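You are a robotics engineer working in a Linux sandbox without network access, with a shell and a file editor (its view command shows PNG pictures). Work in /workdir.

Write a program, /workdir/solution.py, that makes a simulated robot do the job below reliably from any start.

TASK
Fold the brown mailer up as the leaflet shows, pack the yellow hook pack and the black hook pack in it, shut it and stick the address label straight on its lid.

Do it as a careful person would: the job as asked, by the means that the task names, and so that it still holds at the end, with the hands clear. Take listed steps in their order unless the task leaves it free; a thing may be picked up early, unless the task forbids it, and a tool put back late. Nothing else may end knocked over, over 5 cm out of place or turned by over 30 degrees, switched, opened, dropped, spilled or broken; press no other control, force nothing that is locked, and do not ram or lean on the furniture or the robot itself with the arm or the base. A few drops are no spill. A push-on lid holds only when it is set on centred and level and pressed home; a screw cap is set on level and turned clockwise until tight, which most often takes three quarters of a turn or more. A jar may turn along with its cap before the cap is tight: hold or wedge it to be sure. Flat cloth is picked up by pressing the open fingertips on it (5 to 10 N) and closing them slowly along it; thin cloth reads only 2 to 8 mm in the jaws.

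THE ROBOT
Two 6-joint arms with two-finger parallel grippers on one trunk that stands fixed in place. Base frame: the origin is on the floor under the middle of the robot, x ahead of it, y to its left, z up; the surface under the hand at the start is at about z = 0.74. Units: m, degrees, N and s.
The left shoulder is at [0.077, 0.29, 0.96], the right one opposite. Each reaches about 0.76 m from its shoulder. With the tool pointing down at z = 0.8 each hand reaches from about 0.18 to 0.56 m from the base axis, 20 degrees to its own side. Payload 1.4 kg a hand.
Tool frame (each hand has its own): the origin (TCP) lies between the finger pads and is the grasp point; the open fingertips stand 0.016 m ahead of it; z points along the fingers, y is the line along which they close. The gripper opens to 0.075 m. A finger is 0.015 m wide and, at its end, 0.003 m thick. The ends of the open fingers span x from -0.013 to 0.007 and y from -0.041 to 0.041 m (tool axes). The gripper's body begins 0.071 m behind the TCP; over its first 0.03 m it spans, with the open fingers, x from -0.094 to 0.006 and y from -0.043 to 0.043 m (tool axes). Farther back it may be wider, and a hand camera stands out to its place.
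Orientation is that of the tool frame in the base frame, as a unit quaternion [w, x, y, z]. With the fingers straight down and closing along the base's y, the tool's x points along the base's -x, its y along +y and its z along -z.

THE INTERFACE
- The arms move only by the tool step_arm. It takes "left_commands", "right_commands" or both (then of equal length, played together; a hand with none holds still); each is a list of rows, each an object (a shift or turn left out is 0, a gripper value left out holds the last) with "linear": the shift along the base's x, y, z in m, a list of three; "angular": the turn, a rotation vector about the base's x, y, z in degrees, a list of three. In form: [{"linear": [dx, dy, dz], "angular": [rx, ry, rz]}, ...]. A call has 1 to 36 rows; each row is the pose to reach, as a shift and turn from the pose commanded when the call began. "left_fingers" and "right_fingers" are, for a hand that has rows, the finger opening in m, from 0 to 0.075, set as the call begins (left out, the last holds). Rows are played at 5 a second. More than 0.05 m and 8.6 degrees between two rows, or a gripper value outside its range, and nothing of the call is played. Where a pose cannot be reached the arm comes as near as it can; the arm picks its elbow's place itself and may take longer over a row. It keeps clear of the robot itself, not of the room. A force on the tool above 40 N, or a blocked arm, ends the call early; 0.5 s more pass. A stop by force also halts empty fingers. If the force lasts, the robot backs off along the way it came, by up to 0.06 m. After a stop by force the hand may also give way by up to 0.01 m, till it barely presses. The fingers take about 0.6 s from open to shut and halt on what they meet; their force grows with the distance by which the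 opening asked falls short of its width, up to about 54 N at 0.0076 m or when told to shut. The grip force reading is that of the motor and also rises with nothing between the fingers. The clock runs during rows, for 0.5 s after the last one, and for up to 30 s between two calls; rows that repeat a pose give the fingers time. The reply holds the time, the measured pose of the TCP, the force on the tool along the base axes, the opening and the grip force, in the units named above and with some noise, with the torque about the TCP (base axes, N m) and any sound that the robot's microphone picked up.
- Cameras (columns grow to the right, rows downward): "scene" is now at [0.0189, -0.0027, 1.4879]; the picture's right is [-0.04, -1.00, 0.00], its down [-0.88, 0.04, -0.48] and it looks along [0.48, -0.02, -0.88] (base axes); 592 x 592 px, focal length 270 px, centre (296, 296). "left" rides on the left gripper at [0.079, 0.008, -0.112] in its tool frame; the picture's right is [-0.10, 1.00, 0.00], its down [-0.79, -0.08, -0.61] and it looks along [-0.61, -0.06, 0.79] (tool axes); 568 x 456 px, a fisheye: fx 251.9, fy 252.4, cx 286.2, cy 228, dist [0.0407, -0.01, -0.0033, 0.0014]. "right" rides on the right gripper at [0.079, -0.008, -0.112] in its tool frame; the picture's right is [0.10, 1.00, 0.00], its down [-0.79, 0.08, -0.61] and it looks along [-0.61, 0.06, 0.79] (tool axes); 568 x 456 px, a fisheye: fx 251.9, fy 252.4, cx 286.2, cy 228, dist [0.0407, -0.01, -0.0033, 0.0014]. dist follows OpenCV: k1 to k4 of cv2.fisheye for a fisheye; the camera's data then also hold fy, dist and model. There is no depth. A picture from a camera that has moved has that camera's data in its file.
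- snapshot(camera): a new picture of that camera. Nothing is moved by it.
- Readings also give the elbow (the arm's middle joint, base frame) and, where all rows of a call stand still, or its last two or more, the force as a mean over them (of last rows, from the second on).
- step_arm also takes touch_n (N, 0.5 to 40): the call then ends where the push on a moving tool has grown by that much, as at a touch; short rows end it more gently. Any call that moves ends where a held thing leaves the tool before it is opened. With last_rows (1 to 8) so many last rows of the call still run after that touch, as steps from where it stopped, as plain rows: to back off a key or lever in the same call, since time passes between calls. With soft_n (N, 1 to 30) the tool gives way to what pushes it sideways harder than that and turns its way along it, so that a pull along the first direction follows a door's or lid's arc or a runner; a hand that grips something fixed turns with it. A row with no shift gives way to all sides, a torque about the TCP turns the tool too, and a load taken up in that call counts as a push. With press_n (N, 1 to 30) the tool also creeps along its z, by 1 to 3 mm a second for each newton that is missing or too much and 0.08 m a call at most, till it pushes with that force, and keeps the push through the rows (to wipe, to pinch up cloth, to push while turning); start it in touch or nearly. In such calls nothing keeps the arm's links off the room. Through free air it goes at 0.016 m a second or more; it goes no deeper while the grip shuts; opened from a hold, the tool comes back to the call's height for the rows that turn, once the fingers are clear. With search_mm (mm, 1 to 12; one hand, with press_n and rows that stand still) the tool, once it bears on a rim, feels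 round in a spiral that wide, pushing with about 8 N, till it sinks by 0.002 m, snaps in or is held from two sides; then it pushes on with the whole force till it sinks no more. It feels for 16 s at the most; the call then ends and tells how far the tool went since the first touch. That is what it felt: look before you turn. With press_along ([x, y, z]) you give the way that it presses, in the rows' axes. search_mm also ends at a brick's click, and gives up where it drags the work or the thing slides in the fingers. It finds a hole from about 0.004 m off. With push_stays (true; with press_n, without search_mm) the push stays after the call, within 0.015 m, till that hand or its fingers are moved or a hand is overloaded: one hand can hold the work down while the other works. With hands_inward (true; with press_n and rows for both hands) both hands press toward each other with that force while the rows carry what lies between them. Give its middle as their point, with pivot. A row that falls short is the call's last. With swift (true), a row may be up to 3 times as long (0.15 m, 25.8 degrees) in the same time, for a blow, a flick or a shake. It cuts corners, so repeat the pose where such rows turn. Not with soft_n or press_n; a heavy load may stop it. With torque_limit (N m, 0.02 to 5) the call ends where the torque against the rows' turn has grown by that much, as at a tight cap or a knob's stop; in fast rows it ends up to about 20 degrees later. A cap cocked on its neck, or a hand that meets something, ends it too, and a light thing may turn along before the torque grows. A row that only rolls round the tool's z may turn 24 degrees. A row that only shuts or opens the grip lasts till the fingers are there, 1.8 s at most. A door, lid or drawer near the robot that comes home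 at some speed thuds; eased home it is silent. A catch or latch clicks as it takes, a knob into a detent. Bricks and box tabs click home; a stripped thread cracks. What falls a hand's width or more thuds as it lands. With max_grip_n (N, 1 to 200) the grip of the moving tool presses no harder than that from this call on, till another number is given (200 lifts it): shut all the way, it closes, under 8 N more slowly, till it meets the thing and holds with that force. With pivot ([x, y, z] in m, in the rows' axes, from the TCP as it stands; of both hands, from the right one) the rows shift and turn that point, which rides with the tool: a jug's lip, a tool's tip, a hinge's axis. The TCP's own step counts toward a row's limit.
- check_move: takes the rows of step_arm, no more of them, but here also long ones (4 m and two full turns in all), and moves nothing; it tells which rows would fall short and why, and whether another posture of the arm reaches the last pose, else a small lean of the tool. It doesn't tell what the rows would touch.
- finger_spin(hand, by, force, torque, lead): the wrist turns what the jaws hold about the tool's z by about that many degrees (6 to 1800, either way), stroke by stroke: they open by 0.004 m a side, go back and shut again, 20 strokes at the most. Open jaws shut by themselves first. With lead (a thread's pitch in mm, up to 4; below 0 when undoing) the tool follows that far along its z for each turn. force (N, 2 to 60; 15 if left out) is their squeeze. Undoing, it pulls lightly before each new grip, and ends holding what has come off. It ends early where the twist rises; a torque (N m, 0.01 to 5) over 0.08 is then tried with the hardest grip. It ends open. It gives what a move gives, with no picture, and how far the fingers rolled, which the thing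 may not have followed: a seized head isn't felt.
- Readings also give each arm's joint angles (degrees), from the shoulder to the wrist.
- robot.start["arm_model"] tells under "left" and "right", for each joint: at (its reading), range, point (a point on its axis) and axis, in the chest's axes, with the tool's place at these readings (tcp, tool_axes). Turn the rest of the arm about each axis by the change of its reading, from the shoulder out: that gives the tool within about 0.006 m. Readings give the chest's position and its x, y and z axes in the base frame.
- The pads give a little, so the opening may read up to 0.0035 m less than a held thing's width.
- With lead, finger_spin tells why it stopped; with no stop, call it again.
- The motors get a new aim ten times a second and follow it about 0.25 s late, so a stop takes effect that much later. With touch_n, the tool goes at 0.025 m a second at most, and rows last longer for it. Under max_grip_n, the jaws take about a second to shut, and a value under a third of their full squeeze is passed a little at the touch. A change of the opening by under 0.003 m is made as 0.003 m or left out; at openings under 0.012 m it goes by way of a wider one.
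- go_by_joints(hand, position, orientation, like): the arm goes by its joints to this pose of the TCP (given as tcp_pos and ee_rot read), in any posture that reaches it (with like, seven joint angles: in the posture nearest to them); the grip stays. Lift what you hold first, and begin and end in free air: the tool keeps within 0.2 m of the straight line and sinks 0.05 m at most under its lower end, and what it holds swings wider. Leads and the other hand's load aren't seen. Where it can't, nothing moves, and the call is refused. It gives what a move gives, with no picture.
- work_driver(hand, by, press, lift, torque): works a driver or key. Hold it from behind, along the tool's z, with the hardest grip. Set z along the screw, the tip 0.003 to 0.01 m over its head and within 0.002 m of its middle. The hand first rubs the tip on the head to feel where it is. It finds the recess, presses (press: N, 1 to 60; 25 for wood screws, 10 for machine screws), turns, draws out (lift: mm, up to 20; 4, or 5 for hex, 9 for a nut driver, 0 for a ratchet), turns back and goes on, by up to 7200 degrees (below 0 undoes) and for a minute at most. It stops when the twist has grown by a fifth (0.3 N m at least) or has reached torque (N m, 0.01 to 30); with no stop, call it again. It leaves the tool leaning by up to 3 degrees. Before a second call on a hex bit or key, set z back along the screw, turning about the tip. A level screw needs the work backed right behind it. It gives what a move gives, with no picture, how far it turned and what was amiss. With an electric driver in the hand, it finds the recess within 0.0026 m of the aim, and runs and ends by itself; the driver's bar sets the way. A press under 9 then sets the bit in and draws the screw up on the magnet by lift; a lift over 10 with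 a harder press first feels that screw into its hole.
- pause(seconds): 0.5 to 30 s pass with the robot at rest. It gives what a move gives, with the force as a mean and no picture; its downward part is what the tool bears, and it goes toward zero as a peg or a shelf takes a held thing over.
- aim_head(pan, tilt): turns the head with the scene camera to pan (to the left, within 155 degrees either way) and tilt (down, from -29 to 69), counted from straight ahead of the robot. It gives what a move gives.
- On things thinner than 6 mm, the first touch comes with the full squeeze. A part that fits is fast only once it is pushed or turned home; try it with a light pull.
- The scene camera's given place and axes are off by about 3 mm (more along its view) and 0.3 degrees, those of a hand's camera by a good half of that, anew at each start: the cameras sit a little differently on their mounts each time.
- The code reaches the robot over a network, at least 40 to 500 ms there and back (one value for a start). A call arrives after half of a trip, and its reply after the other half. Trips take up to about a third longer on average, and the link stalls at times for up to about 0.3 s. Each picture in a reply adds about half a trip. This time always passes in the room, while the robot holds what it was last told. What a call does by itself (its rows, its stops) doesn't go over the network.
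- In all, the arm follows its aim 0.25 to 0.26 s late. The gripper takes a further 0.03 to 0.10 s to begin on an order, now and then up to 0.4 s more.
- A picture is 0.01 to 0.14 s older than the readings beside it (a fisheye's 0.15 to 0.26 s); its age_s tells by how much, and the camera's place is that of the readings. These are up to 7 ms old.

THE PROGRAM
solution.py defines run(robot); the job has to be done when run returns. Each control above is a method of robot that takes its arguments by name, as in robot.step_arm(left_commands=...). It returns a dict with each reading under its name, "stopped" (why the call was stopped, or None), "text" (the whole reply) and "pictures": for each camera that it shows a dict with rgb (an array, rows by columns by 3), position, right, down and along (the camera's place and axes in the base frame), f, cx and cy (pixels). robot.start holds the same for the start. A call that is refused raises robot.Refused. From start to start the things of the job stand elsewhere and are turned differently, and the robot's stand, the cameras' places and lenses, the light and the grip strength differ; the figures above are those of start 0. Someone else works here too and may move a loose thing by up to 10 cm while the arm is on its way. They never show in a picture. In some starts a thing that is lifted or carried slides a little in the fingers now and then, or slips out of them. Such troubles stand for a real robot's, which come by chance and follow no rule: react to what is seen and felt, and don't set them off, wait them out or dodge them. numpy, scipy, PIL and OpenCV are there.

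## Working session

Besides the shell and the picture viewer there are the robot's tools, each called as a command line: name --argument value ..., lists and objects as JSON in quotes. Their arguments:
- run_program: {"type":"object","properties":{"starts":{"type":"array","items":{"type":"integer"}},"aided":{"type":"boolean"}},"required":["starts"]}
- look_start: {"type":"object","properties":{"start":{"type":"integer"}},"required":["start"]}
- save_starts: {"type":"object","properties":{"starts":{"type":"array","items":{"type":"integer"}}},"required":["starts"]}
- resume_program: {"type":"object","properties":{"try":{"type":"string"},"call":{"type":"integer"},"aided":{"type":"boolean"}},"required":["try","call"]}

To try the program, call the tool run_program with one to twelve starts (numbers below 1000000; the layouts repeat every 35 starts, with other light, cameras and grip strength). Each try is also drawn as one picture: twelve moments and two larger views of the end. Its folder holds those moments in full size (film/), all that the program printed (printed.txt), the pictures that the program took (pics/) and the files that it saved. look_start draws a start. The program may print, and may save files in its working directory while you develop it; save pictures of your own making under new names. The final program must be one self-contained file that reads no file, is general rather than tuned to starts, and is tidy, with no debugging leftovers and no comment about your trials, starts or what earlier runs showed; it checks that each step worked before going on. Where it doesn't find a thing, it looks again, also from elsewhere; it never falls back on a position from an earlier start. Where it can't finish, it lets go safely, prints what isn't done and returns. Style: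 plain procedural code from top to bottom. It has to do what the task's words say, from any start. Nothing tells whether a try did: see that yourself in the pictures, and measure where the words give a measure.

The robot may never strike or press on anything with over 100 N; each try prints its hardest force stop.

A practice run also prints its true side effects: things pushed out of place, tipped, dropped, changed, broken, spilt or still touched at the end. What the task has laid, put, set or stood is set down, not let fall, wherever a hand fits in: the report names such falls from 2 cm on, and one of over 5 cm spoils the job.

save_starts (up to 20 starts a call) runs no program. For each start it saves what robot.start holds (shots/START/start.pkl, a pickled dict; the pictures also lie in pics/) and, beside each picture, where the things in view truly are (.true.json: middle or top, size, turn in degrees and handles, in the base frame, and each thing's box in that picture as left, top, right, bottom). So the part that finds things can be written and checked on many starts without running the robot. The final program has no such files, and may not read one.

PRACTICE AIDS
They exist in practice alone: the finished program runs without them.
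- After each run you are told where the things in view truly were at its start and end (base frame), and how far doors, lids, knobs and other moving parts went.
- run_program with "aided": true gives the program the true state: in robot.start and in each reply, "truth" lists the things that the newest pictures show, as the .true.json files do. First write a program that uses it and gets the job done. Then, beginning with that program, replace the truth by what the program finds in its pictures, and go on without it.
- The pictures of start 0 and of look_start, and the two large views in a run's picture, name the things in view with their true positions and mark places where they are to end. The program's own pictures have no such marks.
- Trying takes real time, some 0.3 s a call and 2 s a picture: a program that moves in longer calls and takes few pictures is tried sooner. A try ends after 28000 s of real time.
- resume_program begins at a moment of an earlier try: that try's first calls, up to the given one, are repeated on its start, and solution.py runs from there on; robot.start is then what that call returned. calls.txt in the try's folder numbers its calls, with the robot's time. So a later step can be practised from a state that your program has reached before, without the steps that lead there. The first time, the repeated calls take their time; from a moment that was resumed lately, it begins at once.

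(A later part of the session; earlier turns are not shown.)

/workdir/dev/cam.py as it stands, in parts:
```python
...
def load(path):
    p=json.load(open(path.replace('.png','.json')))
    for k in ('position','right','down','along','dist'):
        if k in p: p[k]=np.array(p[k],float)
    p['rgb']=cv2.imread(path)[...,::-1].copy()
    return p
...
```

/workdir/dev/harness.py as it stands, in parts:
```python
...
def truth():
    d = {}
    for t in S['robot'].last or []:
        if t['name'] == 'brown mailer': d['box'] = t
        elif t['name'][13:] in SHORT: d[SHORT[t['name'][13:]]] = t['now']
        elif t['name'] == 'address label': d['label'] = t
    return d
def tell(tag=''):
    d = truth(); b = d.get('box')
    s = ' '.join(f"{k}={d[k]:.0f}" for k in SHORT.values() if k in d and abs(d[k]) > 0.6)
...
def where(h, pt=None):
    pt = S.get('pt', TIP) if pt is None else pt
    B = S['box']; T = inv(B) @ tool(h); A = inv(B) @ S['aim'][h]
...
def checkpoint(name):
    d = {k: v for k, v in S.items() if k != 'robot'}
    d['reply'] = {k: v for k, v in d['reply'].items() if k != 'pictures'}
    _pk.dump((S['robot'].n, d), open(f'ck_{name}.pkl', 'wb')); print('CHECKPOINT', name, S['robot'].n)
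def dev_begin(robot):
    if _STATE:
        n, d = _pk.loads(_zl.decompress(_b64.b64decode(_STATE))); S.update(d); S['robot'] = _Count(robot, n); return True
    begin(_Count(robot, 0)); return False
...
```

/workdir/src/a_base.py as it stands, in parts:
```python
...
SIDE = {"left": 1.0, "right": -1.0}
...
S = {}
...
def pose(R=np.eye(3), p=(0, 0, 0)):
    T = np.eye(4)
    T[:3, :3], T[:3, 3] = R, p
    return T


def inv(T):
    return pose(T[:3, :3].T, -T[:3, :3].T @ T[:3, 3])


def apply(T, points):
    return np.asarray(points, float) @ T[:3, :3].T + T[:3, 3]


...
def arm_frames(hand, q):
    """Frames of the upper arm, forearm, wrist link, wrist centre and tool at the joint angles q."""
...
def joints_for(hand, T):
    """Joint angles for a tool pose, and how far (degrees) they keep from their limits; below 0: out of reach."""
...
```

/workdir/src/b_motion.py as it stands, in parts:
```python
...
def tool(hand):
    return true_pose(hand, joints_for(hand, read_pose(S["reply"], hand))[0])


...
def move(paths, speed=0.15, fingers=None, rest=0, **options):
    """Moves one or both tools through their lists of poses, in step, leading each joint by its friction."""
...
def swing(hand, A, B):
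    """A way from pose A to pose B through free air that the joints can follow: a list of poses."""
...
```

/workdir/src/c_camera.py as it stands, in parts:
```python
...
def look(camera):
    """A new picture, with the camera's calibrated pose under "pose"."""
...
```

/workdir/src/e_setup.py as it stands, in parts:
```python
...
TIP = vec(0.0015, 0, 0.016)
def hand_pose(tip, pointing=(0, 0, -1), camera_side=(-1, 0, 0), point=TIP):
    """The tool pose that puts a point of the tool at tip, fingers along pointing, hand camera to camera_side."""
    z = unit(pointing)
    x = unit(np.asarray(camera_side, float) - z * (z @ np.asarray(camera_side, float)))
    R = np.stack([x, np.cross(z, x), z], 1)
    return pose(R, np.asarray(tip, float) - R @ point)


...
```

```bash
cd /workdir; cat dev/harness.py dev/build.py dev/x2.py dev/x3.py dev/show.py dev/lib.py
```

```text
import pickle as _pk, base64 as _b64, zlib as _zl
np.set_printoptions(precision=1, suppress=True, linewidth=200)
class _Count:
    def __init__(s, r, n): s._r = r; s.n = n; s.start = r.start; s.Refused = r.Refused; s.truth = {}; s.last=None
    def __getattr__(s, k):
        f = getattr(s._r, k)
        def g(*a, **kw):
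            out = f(*a, **kw); s.n += 1
            if isinstance(out, dict):
                s.last = out.get('truth')
                extra = [l for l in out.get('text', '').split('\n') if any(w in l for w in ('stopped', 'reach', 'leant', 'sound', 'click', 'heard', 'clear', 'left the', 'thud', 'slid'))]
                if extra: print('  !', s.n, ' | '.join(extra)[:300])
            return out
        return g
SHORT = {'front wall': 'F', 'back wall': 'B', 'lid': 'Lid', 'tuck flap': 'T', 'left front ear': 'lfe', 'right front ear': 'rfe', 'left back ear': 'lbe', 'right back ear': 'rbe',
         'left outer wall': 'lo', 'left wall top': 'lt', 'left inner wall': 'li', 'right outer wall': 'ro', 'right wall top': 'rt', 'right inner wall': 'ri', 'left lid wing': 'lw', 'right lid wing': 'rw'}
def truth():
    d = {}
    for t in S['robot'].last or []:
        if t['name'] == 'brown mailer': d['box'] = t
        elif t['name'][13:] in SHORT: d[SHORT[t['name'][13:]]] = t['now']
        elif t['name'] == 'address label': d['label'] = t
    return d
def tell(tag=''):
    d = truth(); b = d.get('box')
    s = ' '.join(f"{k}={d[k]:.0f}" for k in SHORT.values() if k in d and abs(d[k]) > 0.6)
    print(f"[{S['robot'].n}] {tag}:", s, moved(b))
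def where(h, pt=None):
    pt = S.get('pt', TIP) if pt is None else pt
    B = S['box']; T = inv(B) @ tool(h); A = inv(B) @ S['aim'][h]
    print(' ', h[0], 'tip', apply(T, pt) * 1000, 'aim', apply(A, pt) * 1000, 'F', B[:3, :3].T @ S['reply'][h + '_ft_force'], 'w %.1f' % (opening(h) * 1000))
def checkpoint(name):
    d = {k: v for k, v in S.items() if k != 'robot'}
    d['reply'] = {k: v for k, v in d['reply'].items() if k != 'pictures'}
    _pk.dump((S['robot'].n, d), open(f'ck_{name}.pkl', 'wb')); print('CHECKPOINT', name, S['robot'].n)
def dev_begin(robot):
    if _STATE:
        n, d = _pk.loads(_zl.decompress(_b64.b64decode(_STATE))); S.update(d); S['robot'] = _Count(robot, n); return True
    begin(_Count(robot, 0)); return False
def keep(name, obj): _pk.dump(obj, open(name + '.pkl', 'wb'))
def moved(b):
    if not b: return ''
    s = '| box %s %s t%s' % (b['centre'], b['yaw'] + 90, b['tilt'])
    if s == S.get('_moved'): return ''
    S['_moved'] = s; return s
import sys,glob,pickle,base64,zlib
# build.py experiment.py [checkpoint.pkl]
src=''.join(open(f).read() for f in sorted(glob.glob('/workdir/src/[a-y]_*.py')))
st=''
if len(sys.argv)>2:
    raw=open(sys.argv[2],'rb').read(); st=base64.b64encode(zlib.compress(raw)).decode(); print('resume at call',pickle.loads(raw)[0])
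open('/workdir/solution.py','w').write(src+open('/workdir/dev/harness.py').read()+f'\n_STATE={st!r}\n'+open(sys.argv[1]).read())
compile(open('/workdir/solution.py').read(),'s','exec')
def run(robot):
    dev_begin(robot); robot=S['robot']; B=S['box']
    w=0.05
    def lower(p,tilt=8):
        T=hand_pose(p,(np.sin(np.radians(tilt)),0,-np.cos(np.radians(tilt))),(0,-1,0))
        sgn=-np.sign(T[0,1])
        S['pt']=TIP+[0,sgn*w/2,0]
        return B@T@pose(p=(0,-sgn*(w/2),0))
    v=-0.03
    arc=lambda a,r,off=0:lower((-0.0565-r*np.cos(np.radians(a))-off*np.sin(np.radians(a)),v,0.0015+r*np.sin(np.radians(a))-off*np.cos(np.radians(a))))
    hold=lambda z:B@hand_pose((0.04,0.04,z),(-0.2,-0.6,-1),(0,1,0))
    move({'left':swing('left',S['aim']['left'],hold(0.03)),'right':swing('right',S['aim']['right'],lower((-0.128,v,0.02)))},fingers={'right':w},rest=1)
    move({'left':hold(-0.03),'right':lower((-0.128,v,0.0))},speed=0.04)
    look('scene');look('right')
    move({'right':arc(0,0.049)},speed=0.03,rest=1); where('right'); tell('push')
    for a in (20,40,60):
        move({'right':[arc(b,0.049+b*0.0001) for b in range(a-15,a+1,5)]},speed=0.03,rest=1); where('right'); tell(a)
    look('right')
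    for top in (75,90,105,120,135,150,165):
        move({'right':[arc(b,0.04,0.0015) for b in list(range(70,top,10))+[top]]},speed=0.05,rest=1); where('right'); tell(top)
        move({'right':[arc(b,0.04,0.0015) for b in range(top,10,-10)]},speed=0.07,rest=1); tell('  rel')
        if top in (90,135): robot.pause(seconds=10); tell('  10s')
    robot.pause(seconds=20); tell('  20s');look('right')
    checkpoint('a')
def run(robot):
    dev_begin(robot); robot=S['robot']; B=S['box']
    rng=np.random.default_rng(0); data=[]
    def rows(h,Ts):
        C=S['command'][h]
        return [{"linear": (T[:3, 3] - C[:3, 3]).tolist(),"angular": rotvec(T[:3, :3] @ C[:3, :3].T).tolist()} for T in Ts]
    def rand(h,p):
        s=SIDE[h]
        while True:
            a=rng.uniform(-40,120)
            T=hand_pose(p,(rng.uniform(-.5,.6),-s*rng.uniform(0,0.8),-1),(-np.cos(np.radians(a)),s*np.sin(np.radians(a)),0))
            if joints_for(h,T)[1]>5: return T
    for k in range(10):
        wl,wr=rng.choice([0,0.075]),rng.choice([0,0.075])
        L=rand('left',(0.40,0.05,0.82))
        move({'left':swing('left',S['aim']['left'],L)},speed=0.25,fingers={'left':float(wl)}); grip({'right':float(wr)})
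        for i in range(14):
            end=vec(0.40,0.05,0.82)+rng.uniform([-0.08,-0.02,-0.03],[0.08,0.04,0.03])
            R=rand('right',end); d=unit([rng.uniform(-.5,.5),-1,0])
            Ts=[shifted(R,d*t) for t in np.linspace(0.24,0,31)]
            if min(joints_for('right',T)[1] for T in Ts)<2: continue
            pre=[between(S['command']['right'],Ts[0],f) for f in (0.33,0.66)]
            r=robot._r.check_move(right_commands=rows('right',pre+Ts))
            data.append((S['command']['left'],read_pose(S['reply'],'left'),wl,wr,Ts,r['text']))
            if k==0 and i<3: print(r.keys(),r['text'][:500])
    keep('col',data)
import sys,glob,cv2,numpy as np,os
# show.py run [cam] [from:to] ; montage of the run's pictures
run=sys.argv[1]; cam=sys.argv[2] if len(sys.argv)>2 else 'all'
fs=[f for f in sorted(glob.glob(f'/workdir/runs/{run}*/pics/*.png')) if not os.path.basename(f).startswith('000') and (cam=='all' or cam in os.path.basename(f) or (cam=='hand' and 'scene' not in f))]
if len(sys.argv)>3: fs=eval('fs['+sys.argv[3]+']') if ':' in sys.argv[3] else [fs[int(i)] for i in sys.argv[3].split(',')]
ims=[]
for f in fs:
    im=cv2.imread(f)
    if 'scene' in f:
        c=[int(x) for x in os.environ.get('C','285,290,95').split(',')]
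        im=cv2.resize(im[c[1]-c[2]:c[1]+c[2],c[0]-c[2]*5//4:c[0]+c[2]*5//4],(480,384),interpolation=cv2.INTER_CUBIC)
    else: im=im[::-1,::-1][60:444,44:524]
    im=(255*(im/255.)**0.75).astype(np.uint8).copy()
    cv2.putText(im,os.path.basename(f)[:-4],(5,18),0,0.6,(0,0,255),2); ims.append(im)
n=min(len(ims),3 if len(ims) in (3,5,6,9) else 4)
while len(ims)%n: ims.append(np.zeros_like(ims[0]))
M=np.vstack([np.hstack(ims[i:i+n]) for i in range(0,len(ims),n)])
if M.shape[1]>1500: M=cv2.resize(M,None,fx=1500/M.shape[1],fy=1500/M.shape[1],interpolation=cv2.INTER_AREA)
cv2.imwrite('/workdir/dev/m.png',M); print(len(fs))
import sys,glob,pickle,time
exec(''.join(open(f).read() for f in sorted(glob.glob('/workdir/src/[a-y]_*.py'))))
np.set_printoptions(precision=1, suppress=True, linewidth=200)
def prep(p):
    p['smooth']=p['rgb'].astype(np.float32); return p
def gridded(p,frame,xs,ys,gam=0.55):
    im=(255*(np.clip(plan_view(prep(p),frame,xs,ys),0,255)/255)**gam).astype(np.uint8).copy()
    for t in range(-300,300,10):
        for ax,a in ((0,xs),(1,ys)):
            i=int(np.argmin(abs(a-t/1000)))
            if 0<i<len(a)-1:
                o=im.copy(); cv2.line(o,(0,i) if ax==0 else (i,0),(im.shape[1],i) if ax==0 else (i,im.shape[0]),(255,255,0) if t else (255,0,0),1); im=cv2.addWeighted(o,.35,im,.65,0)
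                if t%20==0: cv2.putText(im,str(t),(0,i) if ax==0 else (i,12),0,0.4,(255,0,0),1)
    return im
```

View /workdir/start0/pics/000_scene.png

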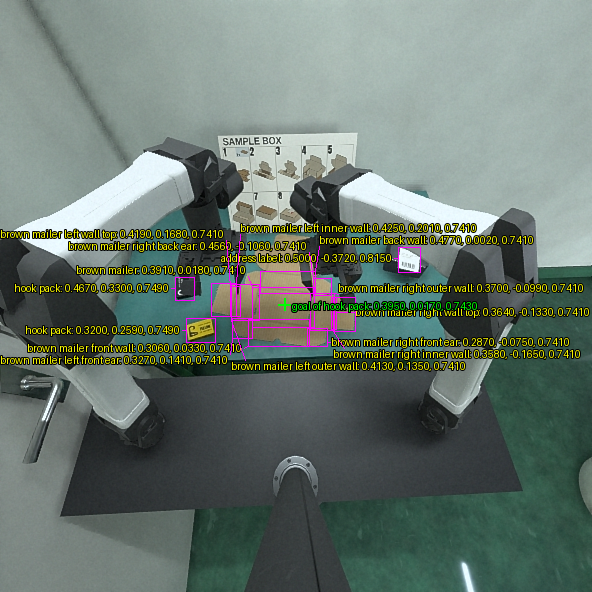

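```bash
cd /workdir; python3 -c "
import cv2
im=cv2.imread('runs/005_start0/pics/015_right.png')[::-1,::-1]
cv2.imwrite('dev/m.png',cv2.resize(im,None,fx=2.4,fy=2.4,interpolation=cv2.INTER_CUBIC))
import pickle
d=pickle.load(open('runs/014_start0/col.pkl','rb'));print(len(d))
for x in d[:12]: print(x[2],x[3],x[5][:200].replace('\n',' '))
"; nproc; free -g; python3 -c "import mujoco" ; python3 -c "import numba"; which gcc cc g++
```

```text
138
0.075 0.075 right hand would fall short: row 32, 33 (row 32: the arm would meet the other arm; short by 0.01 m and 0.0 degrees; another posture of the arm reaches the last pose)
0.075 0.075 every row is in reach
0.075 0.075 right hand would fall short: row 30, 31, 32, 33 (row 30: the arm would meet the other arm; short by 0.01 m and 0.0 degrees; no clear posture reaches the last pose from here; it does with the tool turn
0.075 0.075 every row is in reach
0.075 0.075 every row is in reach
0.075 0.075 every row is in reach
0.075 0.075 every row is in reach
0.075 0.075 right hand would fall short: row 25, 26, 27, 28, 29, 30, 31, 32, 33 (row 25: the arm would meet the other arm; short by 0.006 m and 0.0 degrees; no clear posture reaches the last pose from here; it do
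0.075 0.075 right hand would fall short: row 29, 30, 31, 32, 33 (row 29: the arm would meet the other arm; short by 0.01 m and 0.0 degrees; no clear posture reaches the last pose from here; it does with the tool 
0.075 0.075 right hand would fall short: row 29, 30, 31, 32, 33 (row 29: the arm would meet the other arm; short by 0.009 m and 0.0 degrees; no clear posture reaches the last pose from here; it does with the tool
0.075 0.075 every row is in reach
0.075 0.075 right hand would fall short: row 19, 20, 21, 22, 23, 24, 25, 26, 27, 28, 29, 30, 31, 32, 33 (row 19: the arm would meet the other arm; short by 0.011 m and 0.0 degrees; no clear posture reaches the la
2
               total        used        free      shared  buff/cache   available
Mem:               3           0           3           0           0           3
Swap:              0           0           0Traceback (most recent call last):
  File "<string>", line 1, in <module>
    import numba
ModuleNotFoundError: No module named 'numba'
which: no gcc in (/usr/local/sbin:/usr/local/bin:/usr/sbin:/usr/bin:/sbin:/bin)
which: no cc in (/usr/local/sbin:/usr/local/bin:/usr/sbin:/usr/bin:/sbin:/bin)
which: no g++ in (/usr/local/sbin:/usr/local/bin:/usr/sbin:/usr/bin:/sbin:/bin)
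```

View /workdir/dev/m.png

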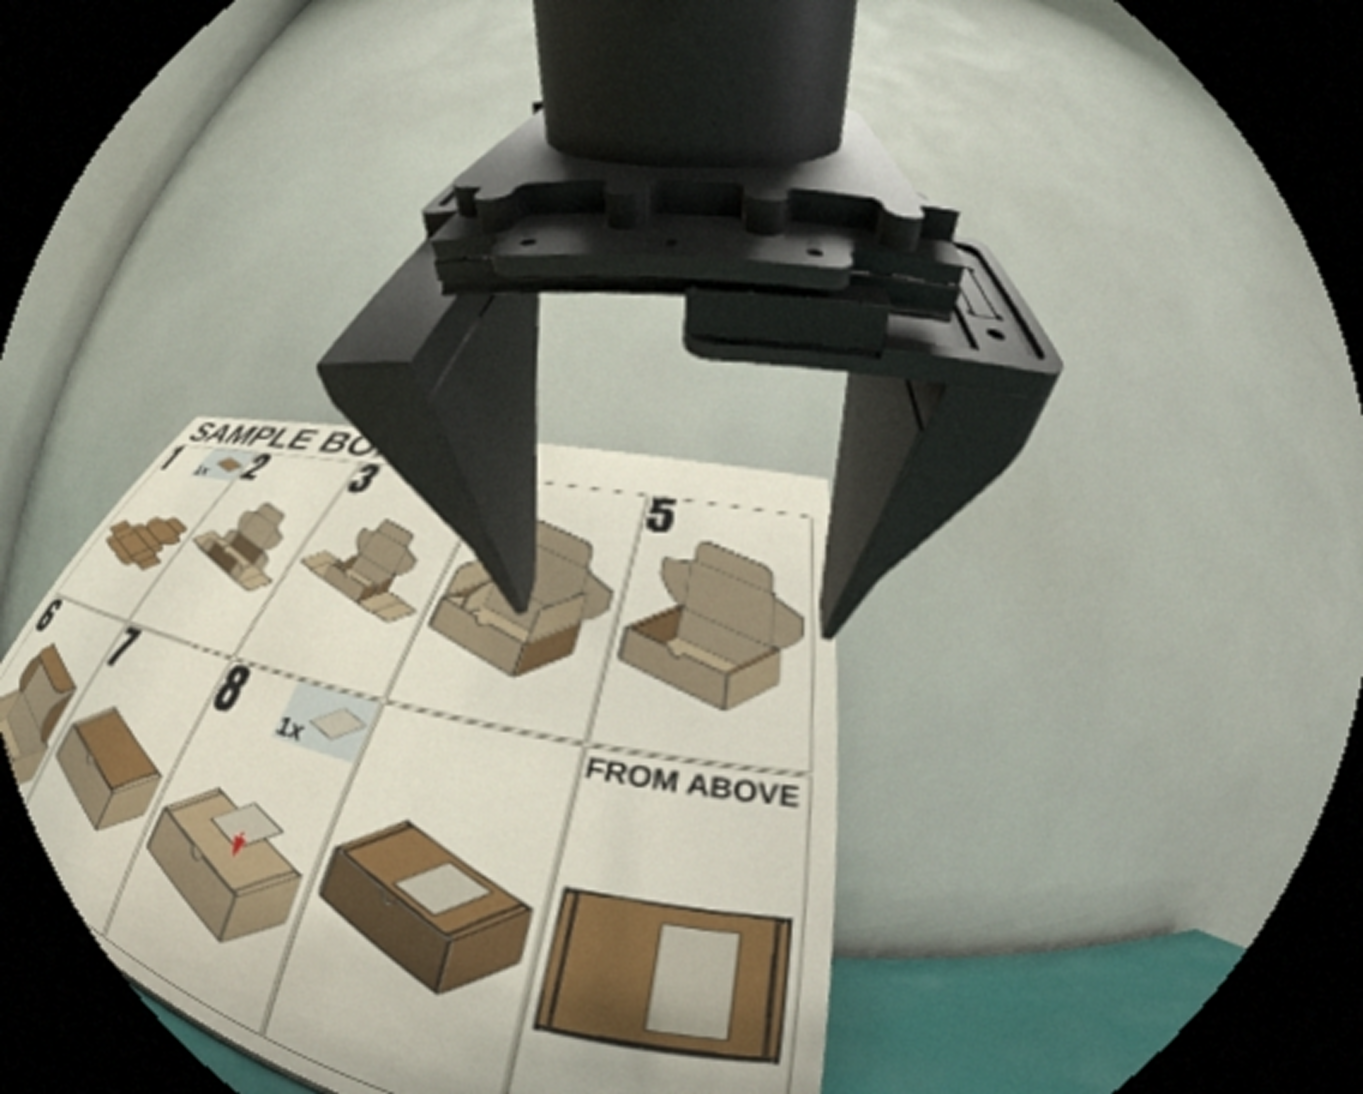

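```bash
cd /workdir; cat > dev/col.py <<'E'
exec(open('/workdir/dev/lib.py').read())
import re
from scipy.spatial import cKDTree
def hull_pts(P,step=0.003):
    from scipy.spatial import ConvexHull
    P=np.array(P,float)/1000; H=ConvexHull(P); out=[]
    for s in H.simplices:
        a,b,c=P[s]; n=int(max(np.linalg.norm(b-a),np.linalg.norm(c-a),np.linalg.norm(c-b))/step)+1
        for i in range(n+1):
            for j in range(n+1-i): out.append(a+(b-a)*i/n+(c-a)*j/n)
    out=np.array(out); _,k=np.unique(np.round(out/step*1.5),axis=0,return_index=True); return out[k]
FING=hull_pts([(7,0,16),(-4,0,16),(7,3,16),(-4,3,16),(7,8,-10),(-45,0,-17),(-45,5,-17),(-90,0,-40),(-90,5,-40),(7,25,-52),(7,0,-71),(7,25,-71),(-90,0,-71),(-90,10,-71)])
BODY=hull_pts([(x,y,z) for x in(-94,6) for y in(-43,43) for z in(-71,-101)])
MOT=hull_pts([(-44+30*np.cos(a),30*np.sin(a),z) for a in np.arange(0,6.28,.5) for z in(-101,-190)])
def parts(h,w):
    CAM=hull_pts([(79+x,8*SIDE[h]+y,-112+z) for x in(-17,17) for y in(-17,17) for z in(-17,17)])
    return {'f+':FING+[0,w/2,0],'f-':FING*[1,-1,1]-[0,w/2,0],'body':BODY,'mot':MOT,'cam':CAM}
if __name__=='__main__':
  d=pickle.load(open('runs/014_start0/col.pkl','rb'))
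  res=[];free=[]
  for L,Lr,wl,wr,Ts,txt in d:
    m=re.search(r'\(row (\d+): the arm would meet the other',txt)
    pl={k:cKDTree(apply(Lr,v)) for k,v in parts('left',wl).items()}; pr=parts('right',wr)
    def dist(T):
        return min((t.query(apply(T,v))[0].min()*1000,a,b) for a,t in pl.items() for b,v in pr.items())
    if m:
        i=int(m.group(1))-3
        if i<1: continue
        res.append((round(dist(Ts[i-1])[0]),round(dist(Ts[i])[0]),*dist(Ts[i])[1:],wl,wr))
    elif 'every' in txt: free.append(round(dist(Ts[-1])[0]))
  for r in sorted(res,key=lambda r:(r[2],r[3],r[0])): print(*r,end=' | ')
  print(sorted(free))
E
python3 dev/col.py
```

```text
0 0 body body 0.075 0.0 | 0 0 body body 0.075 0.075 | 0 0 body body 0.075 0.075 | 0 0 body body 0.075 0.075 | 0 0 body body 0.075 0.075 | 0 0 body body 0.0 0.0 | 0 0 body body 0.075 0.0 | 0 0 body body 0.0 0.075 | 0 0 body body 0.0 0.075 | 0 0 body body 0.0 0.075 | 0 0 body body 0.0 0.0 | 0 0 body body 0.0 0.0 | 0 0 body body 0.0 0.0 | 4 0 body body 0.075 0.0 | 9 5 body body 0.075 0.0 | 29 22 body body 0.075 0.0 | 0 0 body cam 0.075 0.0 | 0 0 body cam 0.0 0.0 | 7 5 body cam 0.075 0.0 | 0 0 body f+ 0.075 0.0 | 0 0 body f+ 0.075 0.075 | 0 0 body f+ 0.0 0.0 | 0 0 body f+ 0.075 0.0 | 0 0 body f+ 0.0 0.075 | 0 0 body f+ 0.0 0.075 | 0 0 body f+ 0.0 0.075 | 0 0 body f+ 0.0 0.075 | 0 0 body f+ 0.0 0.075 | 0 0 body f+ 0.0 0.075 | 0 0 body f- 0.075 0.0 | 0 0 body f- 0.0 0.075 | 0 0 body mot 0.0 0.0 | 0 0 body mot 0.0 0.0 | 0 0 body mot 0.075 0.0 | 0 0 cam body 0.075 0.0 | 0 0 cam body 0.075 0.0 | 0 0 cam body 0.075 0.0 | 0 0 cam cam 0.0 0.075 | 0 0 f+ body 0.075 0.075 | 0 0 f+ body 0.075 0.075 | 0 0 f+ body 0.075 0.075 | 0 0 f+ body 0.075 0.075 | 0 0 f+ body 0.075 0.0 | 0 0 f+ body 0.075 0.0 | 0 0 f+ body 0.0 0.0 | 0 0 f+ body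 0.0 0.0 | 0 0 f+ body 0.0 0.0 | 0 0 f+ body 0.0 0.075 | 0 0 f+ body 0.0 0.0 | 0 0 f+ body 0.0 0.0 | 0 0 f+ body 0.0 0.0 | 0 0 f+ body 0.0 0.0 | 0 0 f+ body 0.0 0.0 | 0 0 f+ body 0.0 0.0 | 0 0 f+ body 0.0 0.0 | 22 14 f+ body 0.075 0.0 | 0 0 f+ f+ 0.075 0.0 | 0 0 f+ f+ 0.0 0.0 | 0 0 f+ f+ 0.0 0.0 | 0 0 f+ f+ 0.0 0.075 | 0 0 f+ f+ 0.0 0.075 | 0 0 f+ f+ 0.0 0.075 | 0 0 f+ f- 0.0 0.075 | 0 0 f+ f- 0.0 0.075 | 0 0 f+ f- 0.0 0.0 | 0 0 f+ mot 0.075 0.075 | 0 0 f+ mot 0.0 0.0 | 0 0 f- body 0.0 0.075 | 0 0 f- body 0.075 0.075 | 0 0 f- body 0.075 0.075 | 0 0 f- body 0.075 0.075 | 0 0 f- body 0.075 0.0 | 0 0 f- body 0.075 0.0 | 0 0 f- body 0.075 0.0 | 0 0 f- body 0.075 0.0 | 0 0 f- body 0.075 0.0 | 0 0 f- body 0.0 0.075 | 1 1 f- body 0.075 0.0 | 24 17 f- body 0.075 0.0 | 27 22 f- body 0.075 0.0 | 0 0 f- f+ 0.075 0.075 | 0 0 f- f+ 0.075 0.075 | 0 0 f- f+ 0.075 0.075 | 0 0 f- f+ 0.0 0.075 | 0 0 f- f+ 0.0 0.075 | 1 0 f- f+ 0.075 0.075 | 0 0 f- f- 0.075 0.075 | 0 0 f- f- 0.075 0.075 | 0 0 f- f- 0.075 0.0 | 5 1 f- f- 0.075 0.075 | 0 0 mot body 0.075 0.075 | 0 0 mot body 0.075 0.0 | 0 0 mot cam 0.075 0.075 | [0, 0, 0, 0, 0, 0, 0, 0, 0, 0, 0, 0, 0, 0, 0, 0, 0, 0, 0, 0, 0, 0, 0, 0, 0, 0, 0, 0, 0, 0, 0, 0, 0, 0, 0, 0, 0, 0, 0, 1, 1, 1, 8, 8]
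```

```bash
cd /workdir; cat > dev/col2.py <<'E'
exec(open('/workdir/dev/lib.py').read())
import re
d=pickle.load(open('runs/014_start0/col.pkl','rb'))
def pts(h,T):
    fr=arm_frames(h,joints_for(h,T)[0])
    return dict(link=fr[2][:3,3],wrist=fr[3][:3,3],mot=apply(T,[-.044,0,-.12]),body=apply(T,[-.044,0,-.085]),mid=apply(T,[-.02,0,-.04]),tcp=T[:3,3],cam=apply(T,[.079,0,-.112]))
rows=[]
for L,Lr,wl,wr,Ts,txt in d:
    m=re.search(r'\(row (\d+): the arm would meet the other',txt)
    i=int(m.group(1))-3 if m else 30
    if i<1: continue
    a,b=pts('left',Lr),pts('right',Ts[i])
    rows.append([bool(m)]+[np.linalg.norm(a[k]-b[k])*1000 for k in a]+[wl*1000,wr*1000,i])
rows=np.array(rows); print(list(a))
np.set_printoptions(precision=0)
for f in (1,0):
    r=rows[rows[:,0]==f]; print(f,len(r)); print(np.percentile(r[:,1:8],[0,10,50,90,100],axis=0))
print(rows[rows[:,0]==1][::4])
E
python3 dev/col2.py
```

```text
['link', 'wrist', 'mot', 'body', 'mid', 'tcp', 'cam']
1 93
[[127. 113.  70.  32.  19.  27.  36.]
 [147. 123.  90.  62.  46.  38.  89.]
 [162. 134. 106.  86.  78.  73. 217.]
 [181. 151. 126. 119. 115. 118. 305.]
 [218. 166. 147. 139. 171. 202. 372.]]
0 45
[[105. 120.  86.  52.  26.   7.  48.]
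 [171. 132.  93.  63.  33.  17.  68.]
 [204. 165. 121.  92.  58.  53. 139.]
 [252. 209. 175. 151. 102.  81. 215.]
 [302. 264. 222. 194. 136.  90. 260.]]
[[  1. 197. 153. 132. 119.  84.  58.  84.  75.  75.  29.]
 [  1. 213. 165. 135. 119. 103.  91. 260.  75.  75.  26.]
 [  1. 150. 133. 134. 135. 158. 180. 305.  75.   0.   9.]
 [  1. 161. 144. 109.  83.  52.  36. 179.  75.   0.  21.]
 [  1. 151. 126. 106.  95. 122. 145. 334.  75.   0.  12.]
 [  1. 160. 136. 125. 118. 144. 166. 322.  75.   0.   2.]
 [  1. 172. 127.  95.  74.  49.  69.  36.   0.  75.  30.]
 [  1. 131. 117. 109. 103. 104. 105. 173.  75.  75.  16.]
 [  1. 157. 137. 130. 125. 110.  99.  87.  75.  75.  11.]
 [  1. 160. 137. 109.  88.  80.  74. 214.  75.  75.  19.]
 [  1. 159. 132.  92.  65.  64.  73. 225.   0.   0.  22.]
 [  1. 180. 143.  92.  58.  60.  68. 281.   0.   0.  28.]
 [  1. 161. 124. 102.  86.  57.  32. 124.  75.   0.  24.]
 [  1. 147. 128.  90.  63.  49.  47. 170.  75.   0.  30.]
 [  1. 164. 134. 118. 108. 105. 109. 143.  75.   0.  19.]
 [  1. 162. 151. 122. 103.  67.  36. 169.  75.   0.  28.]
 [  1. 165. 133. 103.  81.  90. 105. 311.   0.  75.  14.]
 [  1. 166. 153. 120.  98.  94.  89. 277.   0.  75.  24.]
 [  1. 149. 135. 100.  76.  87.  95. 316.   0.  75.  17.]
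 [  1. 170. 144. 109.  86.  85.  83. 305.   0.   0.  24.]
 [  1. 156. 121.  84.  63.  37.  27. 171.   0.   0.  28.]
 [  1. 167. 133.  99.  77.  85.  93. 303.   0.   0.  25.]
 [  1. 153. 122. 107.  98.  87.  77. 154.   0.   0.  20.]
 [  1. 186. 128.  90.  62.  25.  32.  54.   0.  75.  28.]]
```

```bash
cd /workdir; cat > dev/col2.py <<'E'
exec(open('/workdir/dev/lib.py').read())
import re
from scipy.optimize import differential_evolution, minimize
d=pickle.load(open('runs/014_start0/col.pkl','rb'))
F=lambda h,T:np.array(arm_frames(h,joints_for(h,T)[0]))
A=[];Bq=[];Y=[]
for L,Lr,wl,wr,Ts,txt in d:
    m=re.search(r'\(row (\d+): the arm would meet the other',txt)
    if m:
        i=int(m.group(1))-3
        if i<1: continue
        for j,y in((i,1),(i-1,0)): A.append(F('left',Lr));Bq.append(F('right',Ts[j]));Y.append(y)
    elif 'every' in txt: A.append(F('left',Lr));Bq.append(F('right',Ts[-1]));Y.append(0)
A,Bq,Y=np.array(A),np.array(Bq),np.array(Y)
def spheres(Fr,x):
    P=[];R=[]
    ap=lambda k,p:Fr[:,k,:3,:3]@(np.array(p)/1000)+Fr[:,k,:3,3]
    e,l,w=Fr[:,1,:3,3],Fr[:,2,:3,3],Fr[:,3,:3,3]
    for t in(.5,.7,.85,1): P.append(e+(l-e)*t);R.append(x[0])
    for t in(0,.33,.66,1): P.append(l+(w-l)*t);R.append(x[1]+(x[2]-x[1])*t)
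    g=ap(4,[x[4],0,x[5]])
    for t in(0,.33,.66,1): P.append(w+(g-w)*t);R.append(x[3]+(x[6]-x[3])*t)
    return np.stack(P,1)*1000,np.array(R)
def gap(x):
    P,R=spheres(A,x);Q,_=spheres(Bq,x)
    return (np.linalg.norm(P[:,:,None]-Q[:,None],axis=-1)-R[:,None]-R[None]).reshape(len(P),-1).min(1)
def loss(x):
    g=gap(x); v=np.where(Y==1,np.maximum(g,0),np.maximum(-g,0)); return np.sum(np.log1p((v/3)**2))
r=differential_evolution(loss,[(20,90)]*4+[(-70,10),(-166,0),(0,80)],maxiter=120,seed=0,popsize=12,tol=1e-4)
print(r.x,r.fun); g=gap(r.x); print(np.percentile(g[Y==1],[0,10,50,90,100]),np.percentile(g[Y==0],[0,10,50,90,100]))
E
timeout 500 python3 dev/col2.py
```

```text
[ 60.   73.   66.3  20.  -70.  -41.6   4.6] 78.74785469699961
[-22.7 -11.1  -1.6   6.4  21.3] [-15.3  -3.9   6.4  38.3 106.9]
```

```bash
cd /workdir; cat > dev/x2.py <<'E'
def run(robot):
    dev_begin(robot); robot=S['robot']; B=S['box']
    w=0.05
    def lower(p,tilt=8):
        T=hand_pose(p,(np.sin(np.radians(tilt)),0.35,-np.cos(np.radians(tilt))),(0,-1,0))
        sgn=-np.sign(T[0,1])
        S['pt']=TIP+[0,sgn*w/2,0]
        return B@T@pose(p=(0,-sgn*(w/2),0))
    v=-0.04
    arc=lambda a,r,off=0,dz=0:lower((-0.0565-r*np.cos(np.radians(a))-off*np.sin(np.radians(a)),v,dz+0.0015+r*np.sin(np.radians(a))-off*np.cos(np.radians(a))))
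    hold=lambda z:B@hand_pose((0.03,0.07,z),(0,-0.7,-1),(0,1,0))
    move({'left':swing('left',S['aim']['left'],hold(0.03)),'right':swing('right',S['aim']['right'],lower((-0.128,v,0.02)))},fingers={'right':w},rest=1)
    move({'left':hold(-0.03),'right':lower((-0.128,v,-0.006))},speed=0.04); where('right')
    move({'right':arc(0,0.047,0,-0.005)},speed=0.03,rest=1); where('right'); tell('push')
    look('scene');look('right')
    for a in (10,20,40,60):
        move({'right':[arc(b,0.047+b*0.0001,0,-0.003) for b in range(a-10,a+1,5)]},speed=0.03,rest=1); where('right'); tell(a)
    look('right')
    for top in (75,90,105,120,135,150):
        move({'right':[arc(b,0.04,0.0015) for b in list(range(70,top,10))+[top]]},speed=0.05,rest=1); where('right'); tell(top)
        move({'right':[arc(b,0.04,0.0015) for b in range(top,10,-10)]},speed=0.07,rest=1); tell('  rel')
        if top in (90,135): robot.pause(seconds=10); tell('  10s')
    robot.pause(seconds=20); tell('  20s');look('right')
    checkpoint('a')
E
python3 dev/build.py dev/x2.py runs/008_start0/ck_cal.pkl
```

```text
resume at call 35
```

resume_program --try "008_start0" --call 35 --aided true

```text
start 0: the program ran to its end; ended at 156 s after 26 calls; force stops 0; side effects: sample box is still touched; picture: runs/015_start0/film.png
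truly, at the start (base frame, m): brown mailer middle [0.391, 0.018, 0.741], turned -100.0 degrees; hook pack middle [0.32, 0.259, 0.749], turned -74.0 degrees; brown mailer inside top [0.395, 0.017, 0.743], turned -100.0 degrees; hook pack middle [0.467, 0.33, 0.749], turned 12.0 degrees; address label middle [0.5, -0.372, 0.815], turned -109.0 degrees; brown mailer right front ear middle [0.287, -0.075, 0.741], turned to -0.0 degrees (shut 90.0, open 0.0); brown mailer right outer wall middle [0.37, -0.099, 0.741], turned to -0.0 degrees (shut 90.0, open 0.0); brown mailer right wall top middle [0.364, -0.133, 0.741], turned to 0.0 degrees (shut 90.0, open 0.0); brown mailer right inner wall middle [0.358, -0.165, 0.741], turned to 0.0 degrees (shut 90.0, open 0.0); brown mailer front wall middle [0.306, 0.033, 0.741], turned to 0.0 degrees (shut 90.0, open 0.0); brown mailer right back ear middle [0.456, -0.106, 0.741], turned to 0.0 degrees (shut 90.0, open 0.0); brown mailer left front ear middle [0.327, 0.141, 0.741], turned to -0.0 degrees (shut 90.0, open 0.0); brown mailer back wall middle [0.477, 0.002, 0.741], turned to -0.0 degrees (shut 90.0, open 0.0); brown mailer left outer wall middle [0.413, 0.135, 0.741], turned to -0.0 degrees (shut 90.0, open 0.0); brown mailer left wall top middle [0.419, 0.168, 0.741], turned to 0.0 degrees (shut 90.0, open 0.0); brown mailer left inner wall middle [0.425, 0.201, 0.741], turned to 0.0 degrees (shut 90.0, open 0.0)
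truly, at the end (base frame, m): brown mailer middle [0.396, 0.012, 0.741], turned -99.0 degrees; hook pack middle [0.32, 0.259, 0.749], turned -74.0 degrees; brown mailer inside top [0.4, 0.012, 0.743], turned -99.0 degrees; hook pack middle [0.467, 0.33, 0.749], turned 12.0 degrees; address label middle [0.5, -0.372, 0.815], turned -109.0 degrees; brown mailer front wall middle [0.31, 0.026, 0.742], turned to 0.0 degrees (shut 90.0, open 0.0); brown mailer left outer wall middle [0.414, 0.13, 0.742], turned to 0.0 degrees (shut 90.0, open 0.0); brown mailer left back ear middle [0.498, 0.107, 0.742], turned to 0.0 degrees (shut 90.0, open 0.0); brown mailer left wall top middle [0.42, 0.163, 0.742], turned to -0.0 degrees (shut 90.0, open 0.0); brown mailer right front ear middle [0.294, -0.083, 0.742], turned to 0.0 degrees (shut 90.0, open 0.0); brown mailer back wall middle [0.482, -0.002, 0.741], turned to 0.0 degrees (shut 90.0, open 0.0); brown mailer left inner wall middle [0.425, 0.196, 0.742], turned to -0.0 degrees (shut 90.0, open 0.0); brown mailer right outer wall middle [0.377, -0.105, 0.742], turned to -0.0 degrees (shut 90.0, open 0.0); brown mailer left front ear middle [0.328, 0.134, 0.742], turned to 0.0 degrees (shut 90.0, open 0.0); brown mailer right wall top middle [0.372, -0.139, 0.742], turned to 0.0 degrees (shut 90.0, open 0.0); brown mailer left lid wing middle [0.582, 0.083, 0.742], turned to 0.0 degrees (shut 90.0, open 0.0)
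truly, parts that move: brown mailer right front ear turns from 90 (shut) to 0 (open) degrees: -0 at the start, -0 to -0 on the way, 0 at the end; brown mailer right outer wall turns from 90 (shut) to 0 (open) degrees: -0 at the start, -0 to -0 on the way, -0 at the end; brown mailer right wall top turns from 90 (shut) to 0 (open) degrees: 0 at the start, 0 to 0 on the way, 0 at the end; brown mailer right inner wall turns from 90 (shut) to 0 (open) degrees: 0 at the start, 0 to 0 on the way, 0 at the end; brown mailer front wall turns from 90 (shut) to 0 (open) degrees: 0 at the start, 0 to 0 on the way, 0 at the end; brown mailer right back ear turns from 90 (shut) to 0 (open) degrees: 0 at the start, 0 to 0 on the way, 0 at the end; brown mailer left front ear turns from 90 (shut) to 0 (open) degrees: -0 at the start, -0 to -0 on the way, 0 at the end; brown mailer back wall turns from 90 (shut) to 0 (open) degrees: -0 at the start, -0 to -0 on the way, 0 at the end
  r tip [-128.9  -40.5    3.5] aim [-128.  -40.   -6.] F [-0.8 -4.  13.1] w 50.2
  r tip [-124.6  -41.7    3.8] aim [-103.5  -40.    -3.5] F [-6.1 -3.6  8.7] w 50.8
[38] push:  | box [0.391, 0.018, 0.741] -10.0 t0
  r tip [-111.6  -40.8    6.6] aim [-103.8  -40.     6.8] F [-1.5 -0.1 -1.8] w 50.5
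[41] 10:  | box [0.394, 0.015, 0.741] -9.0 t0
  r tip [-105.4  -39.3   14.4] aim [-102.5  -40.    15.3] F [-0.2  0.6 -1.6] w 50.5
[42] 20:  | box [0.395, 0.014, 0.741] -9.0 t0
  r tip [-98.5 -39.4  30.9] aim [-95.6 -40.   31.3] F [ 0.   0.5 -2.3] w 50.5
[43] 40:  
  r tip [-84.4 -39.9  44.4] aim [-83.  -40.   44.4] F [ 0.2  1.5 -0.9] w 50.5
[44] 60:  
  r tip [-70.1 -41.6  38.9] aim [-68.3 -40.   39.7] F [-1.1 -1.9  1.4] w 50.5
[46] 75:  
[47]   rel:  
  r tip [-59.5 -40.6  41.7] aim [-58.  -40.   41.5] F [-3.1 -4.2  1. ] w 50.5
[48] 90:  
[49]   rel:  
[50]   10s:  | box [0.395, 0.013, 0.741] -9.0 t0
  r tip [-48.1 -39.8  39.7] aim [-47.6 -40.   40.5] F [-1.8 -0.6  0. ] w 50.5
[51] 105:  
[52]   rel:  
  r tip [-39.3 -40.5  35.7] aim [-37.8 -40.   36.9] F [-2.5 -1.5 -0.2] w 50.5
[53] 120:  
[54]   rel:  
  r tip [-29.6 -40.2  30. ] aim [-29.3 -40.   30.8] F [-2.4 -2.6  1. ] w 50.5
[55] 135:  
[56]   rel:  
[57]   10s:  | box [0.396, 0.013, 0.741] -9.0 t0
  r tip [-22.6 -38.8  22.5] aim [-22.6 -40.   22.8] F [-1.6 -1.6  1. ] w 50.5
[58] 150:  
[59]   rel:  
[60]   20s:  | box [0.396, 0.012, 0.741] -9.0 t0
CHECKPOINT a 61
```

```bash
cd /workdir; python3 - <<'E'
s=open('dev/x2.py').read()
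s=s.replace("""    move({'right':arc(0,0.047,0,-0.005)},speed=0.03,rest=1); where('right'); tell('push')
""","""    z0=apply(inv(B)@tool('right'),S['pt'])[2]
    move({'right':lower((-0.128,v,z0))},speed=0.03,rest=1); where('right')
    move({'right':lower((-0.098,v,z0))},speed=0.03,rest=1); where('right'); tell('push')
""").replace("arc(b,0.047+b*0.0001,0,-0.003)","arc(b,0.042+b*0.0002,0,z0-0.0015)").replace("(0.03,0.07,z),(0,-0.7,-1)","(0.03,0.07,z),(0,-0.5,-1)")
s=s.replace("    look('right')\n    for top","    look('right')\n    if truth()['F']<20: return\n    for top")
open('dev/x2.py','w').write(s)
E
python3 dev/build.py dev/x2.py runs/008_start0/ck_cal.pkl
```

```text
resume at call 35
```

resume_program --try "008_start0" --call 35 --aided true

```text
start 0: the program ran to its end; ended at 88 s after 11 calls; force stops 0; side effects: sample box is still touched; picture: runs/016_start0/film.png
truly, at the start (base frame, m): brown mailer middle [0.391, 0.018, 0.741], turned -100.0 degrees; hook pack middle [0.32, 0.259, 0.749], turned -74.0 degrees; brown mailer inside top [0.395, 0.017, 0.743], turned -100.0 degrees; hook pack middle [0.467, 0.33, 0.749], turned 12.0 degrees; address label middle [0.5, -0.372, 0.815], turned -109.0 degrees; brown mailer right front ear middle [0.287, -0.075, 0.741], turned to -0.0 degrees (shut 90.0, open 0.0); brown mailer right outer wall middle [0.37, -0.099, 0.741], turned to -0.0 degrees (shut 90.0, open 0.0); brown mailer right wall top middle [0.364, -0.133, 0.741], turned to 0.0 degrees (shut 90.0, open 0.0); brown mailer right inner wall middle [0.358, -0.165, 0.741], turned to 0.0 degrees (shut 90.0, open 0.0); brown mailer front wall middle [0.306, 0.033, 0.741], turned to 0.0 degrees (shut 90.0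, open 0.0); brown mailer right back ear middle [0.456, -0.106, 0.741], turned to 0.0 degrees (shut 90.0, open 0.0); brown mailer left front ear middle [0.327, 0.141, 0.741], turned to -0.0 degrees (shut 90.0, open 0.0); brown mailer back wall middle [0.477, 0.002, 0.741], turned to -0.0 degrees (shut 90.0, open 0.0); brown mailer left outer wall middle [0.413, 0.135, 0.741], turned to -0.0 degrees (shut 90.0, open 0.0); brown mailer left wall top middle [0.419, 0.168, 0.741], turned to 0.0 degrees (shut 90.0, open 0.0); brown mailer left inner wall middle [0.425, 0.201, 0.741], turned to 0.0 degrees (shut 90.0, open 0.0)
truly, at the end (base frame, m): brown mailer middle [0.393, 0.016, 0.741], turned -99.0 degrees; hook pack middle [0.32, 0.259, 0.749], turned -74.0 degrees; brown mailer inside top [0.397, 0.015, 0.743], turned -99.0 degrees; hook pack middle [0.467, 0.33, 0.749], turned 12.0 degrees; address label middle [0.5, -0.372, 0.815], turned -109.0 degrees; brown mailer left outer wall middle [0.413, 0.134, 0.742], turned to 0.0 degrees (shut 90.0, open 0.0); brown mailer left back ear middle [0.496, 0.111, 0.742], turned to 0.0 degrees (shut 90.0, open 0.0); brown mailer front wall middle [0.308, 0.03, 0.742], turned to 1.2 degrees (shut 90.0, open 0.0); brown mailer left wall top middle [0.418, 0.167, 0.742], turned to -0.0 degrees (shut 90.0, open 0.0); brown mailer right front ear middle [0.291, -0.078, 0.742], turned to 0.0 degrees (shut 90.0, open 0.0); brown mailer back wall middle [0.479, 0.002, 0.741], turned to 0.0 degrees (shut 90.0, open 0.0); brown mailer left inner wall middle [0.424, 0.2, 0.742], turned to -0.0 degrees (shut 90.0, open 0.0); brown mailer left front ear middle [0.327, 0.138, 0.742], turned to 0.0 degrees (shut 90.0, open 0.0);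 brown mailer right outer wall middle [0.374, -0.101, 0.742], turned to 0.0 degrees (shut 90.0, open 0.0); brown mailer left lid wing middle [0.58, 0.086, 0.742], turned to 0.0 degrees (shut 90.0, open 0.0); brown mailer right wall top middle [0.368, -0.135, 0.742], turned to -0.0 degrees (shut 90.0, open 0.0)
truly, parts that move: brown mailer right front ear turns from 90 (shut) to 0 (open) degrees: -0 at the start, -0 to -0 on the way, 0 at the end; brown mailer right outer wall turns from 90 (shut) to 0 (open) degrees: -0 at the start, -0 to -0 on the way, 0 at the end; brown mailer right wall top turns from 90 (shut) to 0 (open) degrees: 0 at the start, 0 to 0 on the way, -0 at the end; brown mailer right inner wall turns from 90 (shut) to 0 (open) degrees: 0 at the start, 0 to 0 on the way, 0 at the end; brown mailer front wall turns from 90 (shut) to 0 (open) degrees: 0 at the start, 0 to 1.2 on the way, 1.2 at the end; brown mailer right back ear turns from 90 (shut) to 0 (open) degrees: 0 at the start, 0 to 0 on the way, 0 at the end; brown mailer left front ear turns from 90 (shut) to 0 (open) degrees: -0 at the start, -0 to -0 on the way, 0 at the end; brown mailer back wall turns from 90 (shut) to 0 (open) degrees: -0 at the start, -0 to -0 on the way, 0 at the end
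  r tip [-128.9  -40.7    3.6] aim [-128.  -40.   -6.] F [-0.9 -4.7 11.6] w 50.5
  r tip [-128.3  -40.8    5.1] aim [-128.   -40.     3.6] F [ 0.8 -0.5 -0.1] w 50.5
  r tip [-114.3  -42.7    4.3] aim [-98.  -40.    3.6] F [-4.5 -3.2  3.2] w 50.5
[39] push:  | box [0.391, 0.018, 0.741] -10.0 t0
  r tip [-112.4  -44.7    6.1] aim [-99.8 -40.   11.3] F [-1.  -0.8 -2.9] w 50.5
[42] 10:  | box [0.393, 0.016, 0.741] -10.0 t0
  r tip [-104.3  -37.8   19.7] aim [-99.7 -40.   19.4] F [ 0.3 -0.1 -2.6] w 50.5
[43] 20: F=1 | box [0.393, 0.016, 0.741] -9.0 t0
  r tip [-97.6 -39.9  34.7] aim [-94.8 -40.   35.8] F [-0.3  0.6 -2.2] w 50.5
[44] 40: F=1 
  r tip [-85.2 -40.4  49.9] aim [-83.5 -40.   50.4] F [-1.5  0.2 -1.6] w 50.5
[45] 60: F=1
```

```bash
cd /workdir; python3 -c "
import cv2,glob,numpy as np
fs=sorted(glob.glob('runs/016_start0/pics/*right.png'));print(fs)
ims=[cv2.resize((255*(cv2.imread(f)[::-1,::-1][130:330,160:400]/255.)**.6).astype(np.uint8),None,fx=3,fy=3,interpolation=cv2.INTER_CUBIC) for f in fs[-2:]]
cv2.imwrite('dev/m.png',np.hstack(ims))"
```

```text
['runs/016_start0/pics/054_right.png', 'runs/016_start0/pics/060_right.png']
```

View /workdir/dev/m.png

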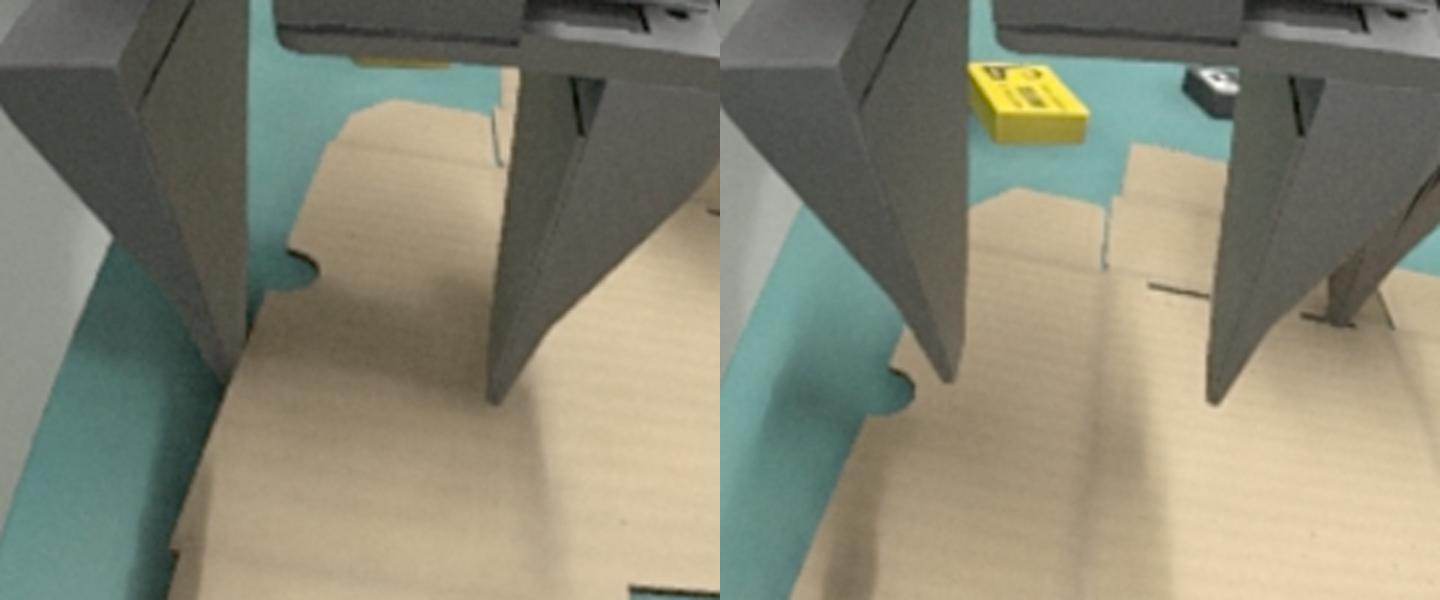

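```bash
cd /workdir; cat > dev/x2.py <<'E'
def run(robot):
    dev_begin(robot); robot=S['robot']; B=S['box']
    w=0.05
    def lower(p,tilt):
        T=hand_pose(p,(np.sin(np.radians(tilt)),0,-np.cos(np.radians(tilt))),(0,1,0))
        sgn=-np.sign(T[0,1])
        S['pt']=TIP+[0,sgn*w/2,0]
        return B@T@pose(p=(0,-sgn*(w/2),0))
    v=-0.05
    hold=lambda z:B@hand_pose((0.03,0.06,z),(0,-0.15,-1),(0.5,-1,0))
    move({'left':swing('left',S['aim']['left'],hold(0.03)),'right':swing('right',S['aim']['right'],lower((-0.128,v,0.02),4))},fingers={'right':w},rest=1)
    move({'left':hold(-0.045)},speed=0.04); where('left',TIP)
    for tilt,push in((4,0.018),(4,0.03),(12,0.018),(12,0.03),(4,0.042)):
        move({'right':[lower((-0.128,v,0.02),tilt),lower((-0.128,v,-0.004),tilt)]},speed=0.04)
        z0=apply(inv(B)@tool('right'),S['pt'])[2]
        move({'right':lower((-0.1175+push,v,z0-0.002),tilt)},speed=0.03,rest=1); print(tilt,push); where('right')
        out=[]
        for k in range(1,11):
            move({'right':lower((-0.1175+push,v,z0+0.003*k),tilt)},speed=0.02)
            p=apply(inv(B)@tool('right'),S['pt'])*1000; f=B[:3,:3].T@S['reply']['right_ft_force']
            out.append('%.0f,%.1f|%.0f,%.0f|F%.1f'%(p[0],p[2]-z0*1000,f[0],f[2],truth().get('F',-1)))
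            if p[0]>-108 and truth().get('F',0)<5: break
        print('  '.join(out)); tell()
        if truth()['F']>15: break
        move({'right':lower((-0.135,v,z0+0.02),tilt)},speed=0.05); tell('rel')
    look('right');look('scene')
    checkpoint('a')
E
python3 dev/build.py dev/x2.py runs/008_start0/ck_cal.pkl
```

```text
resume at call 35
```

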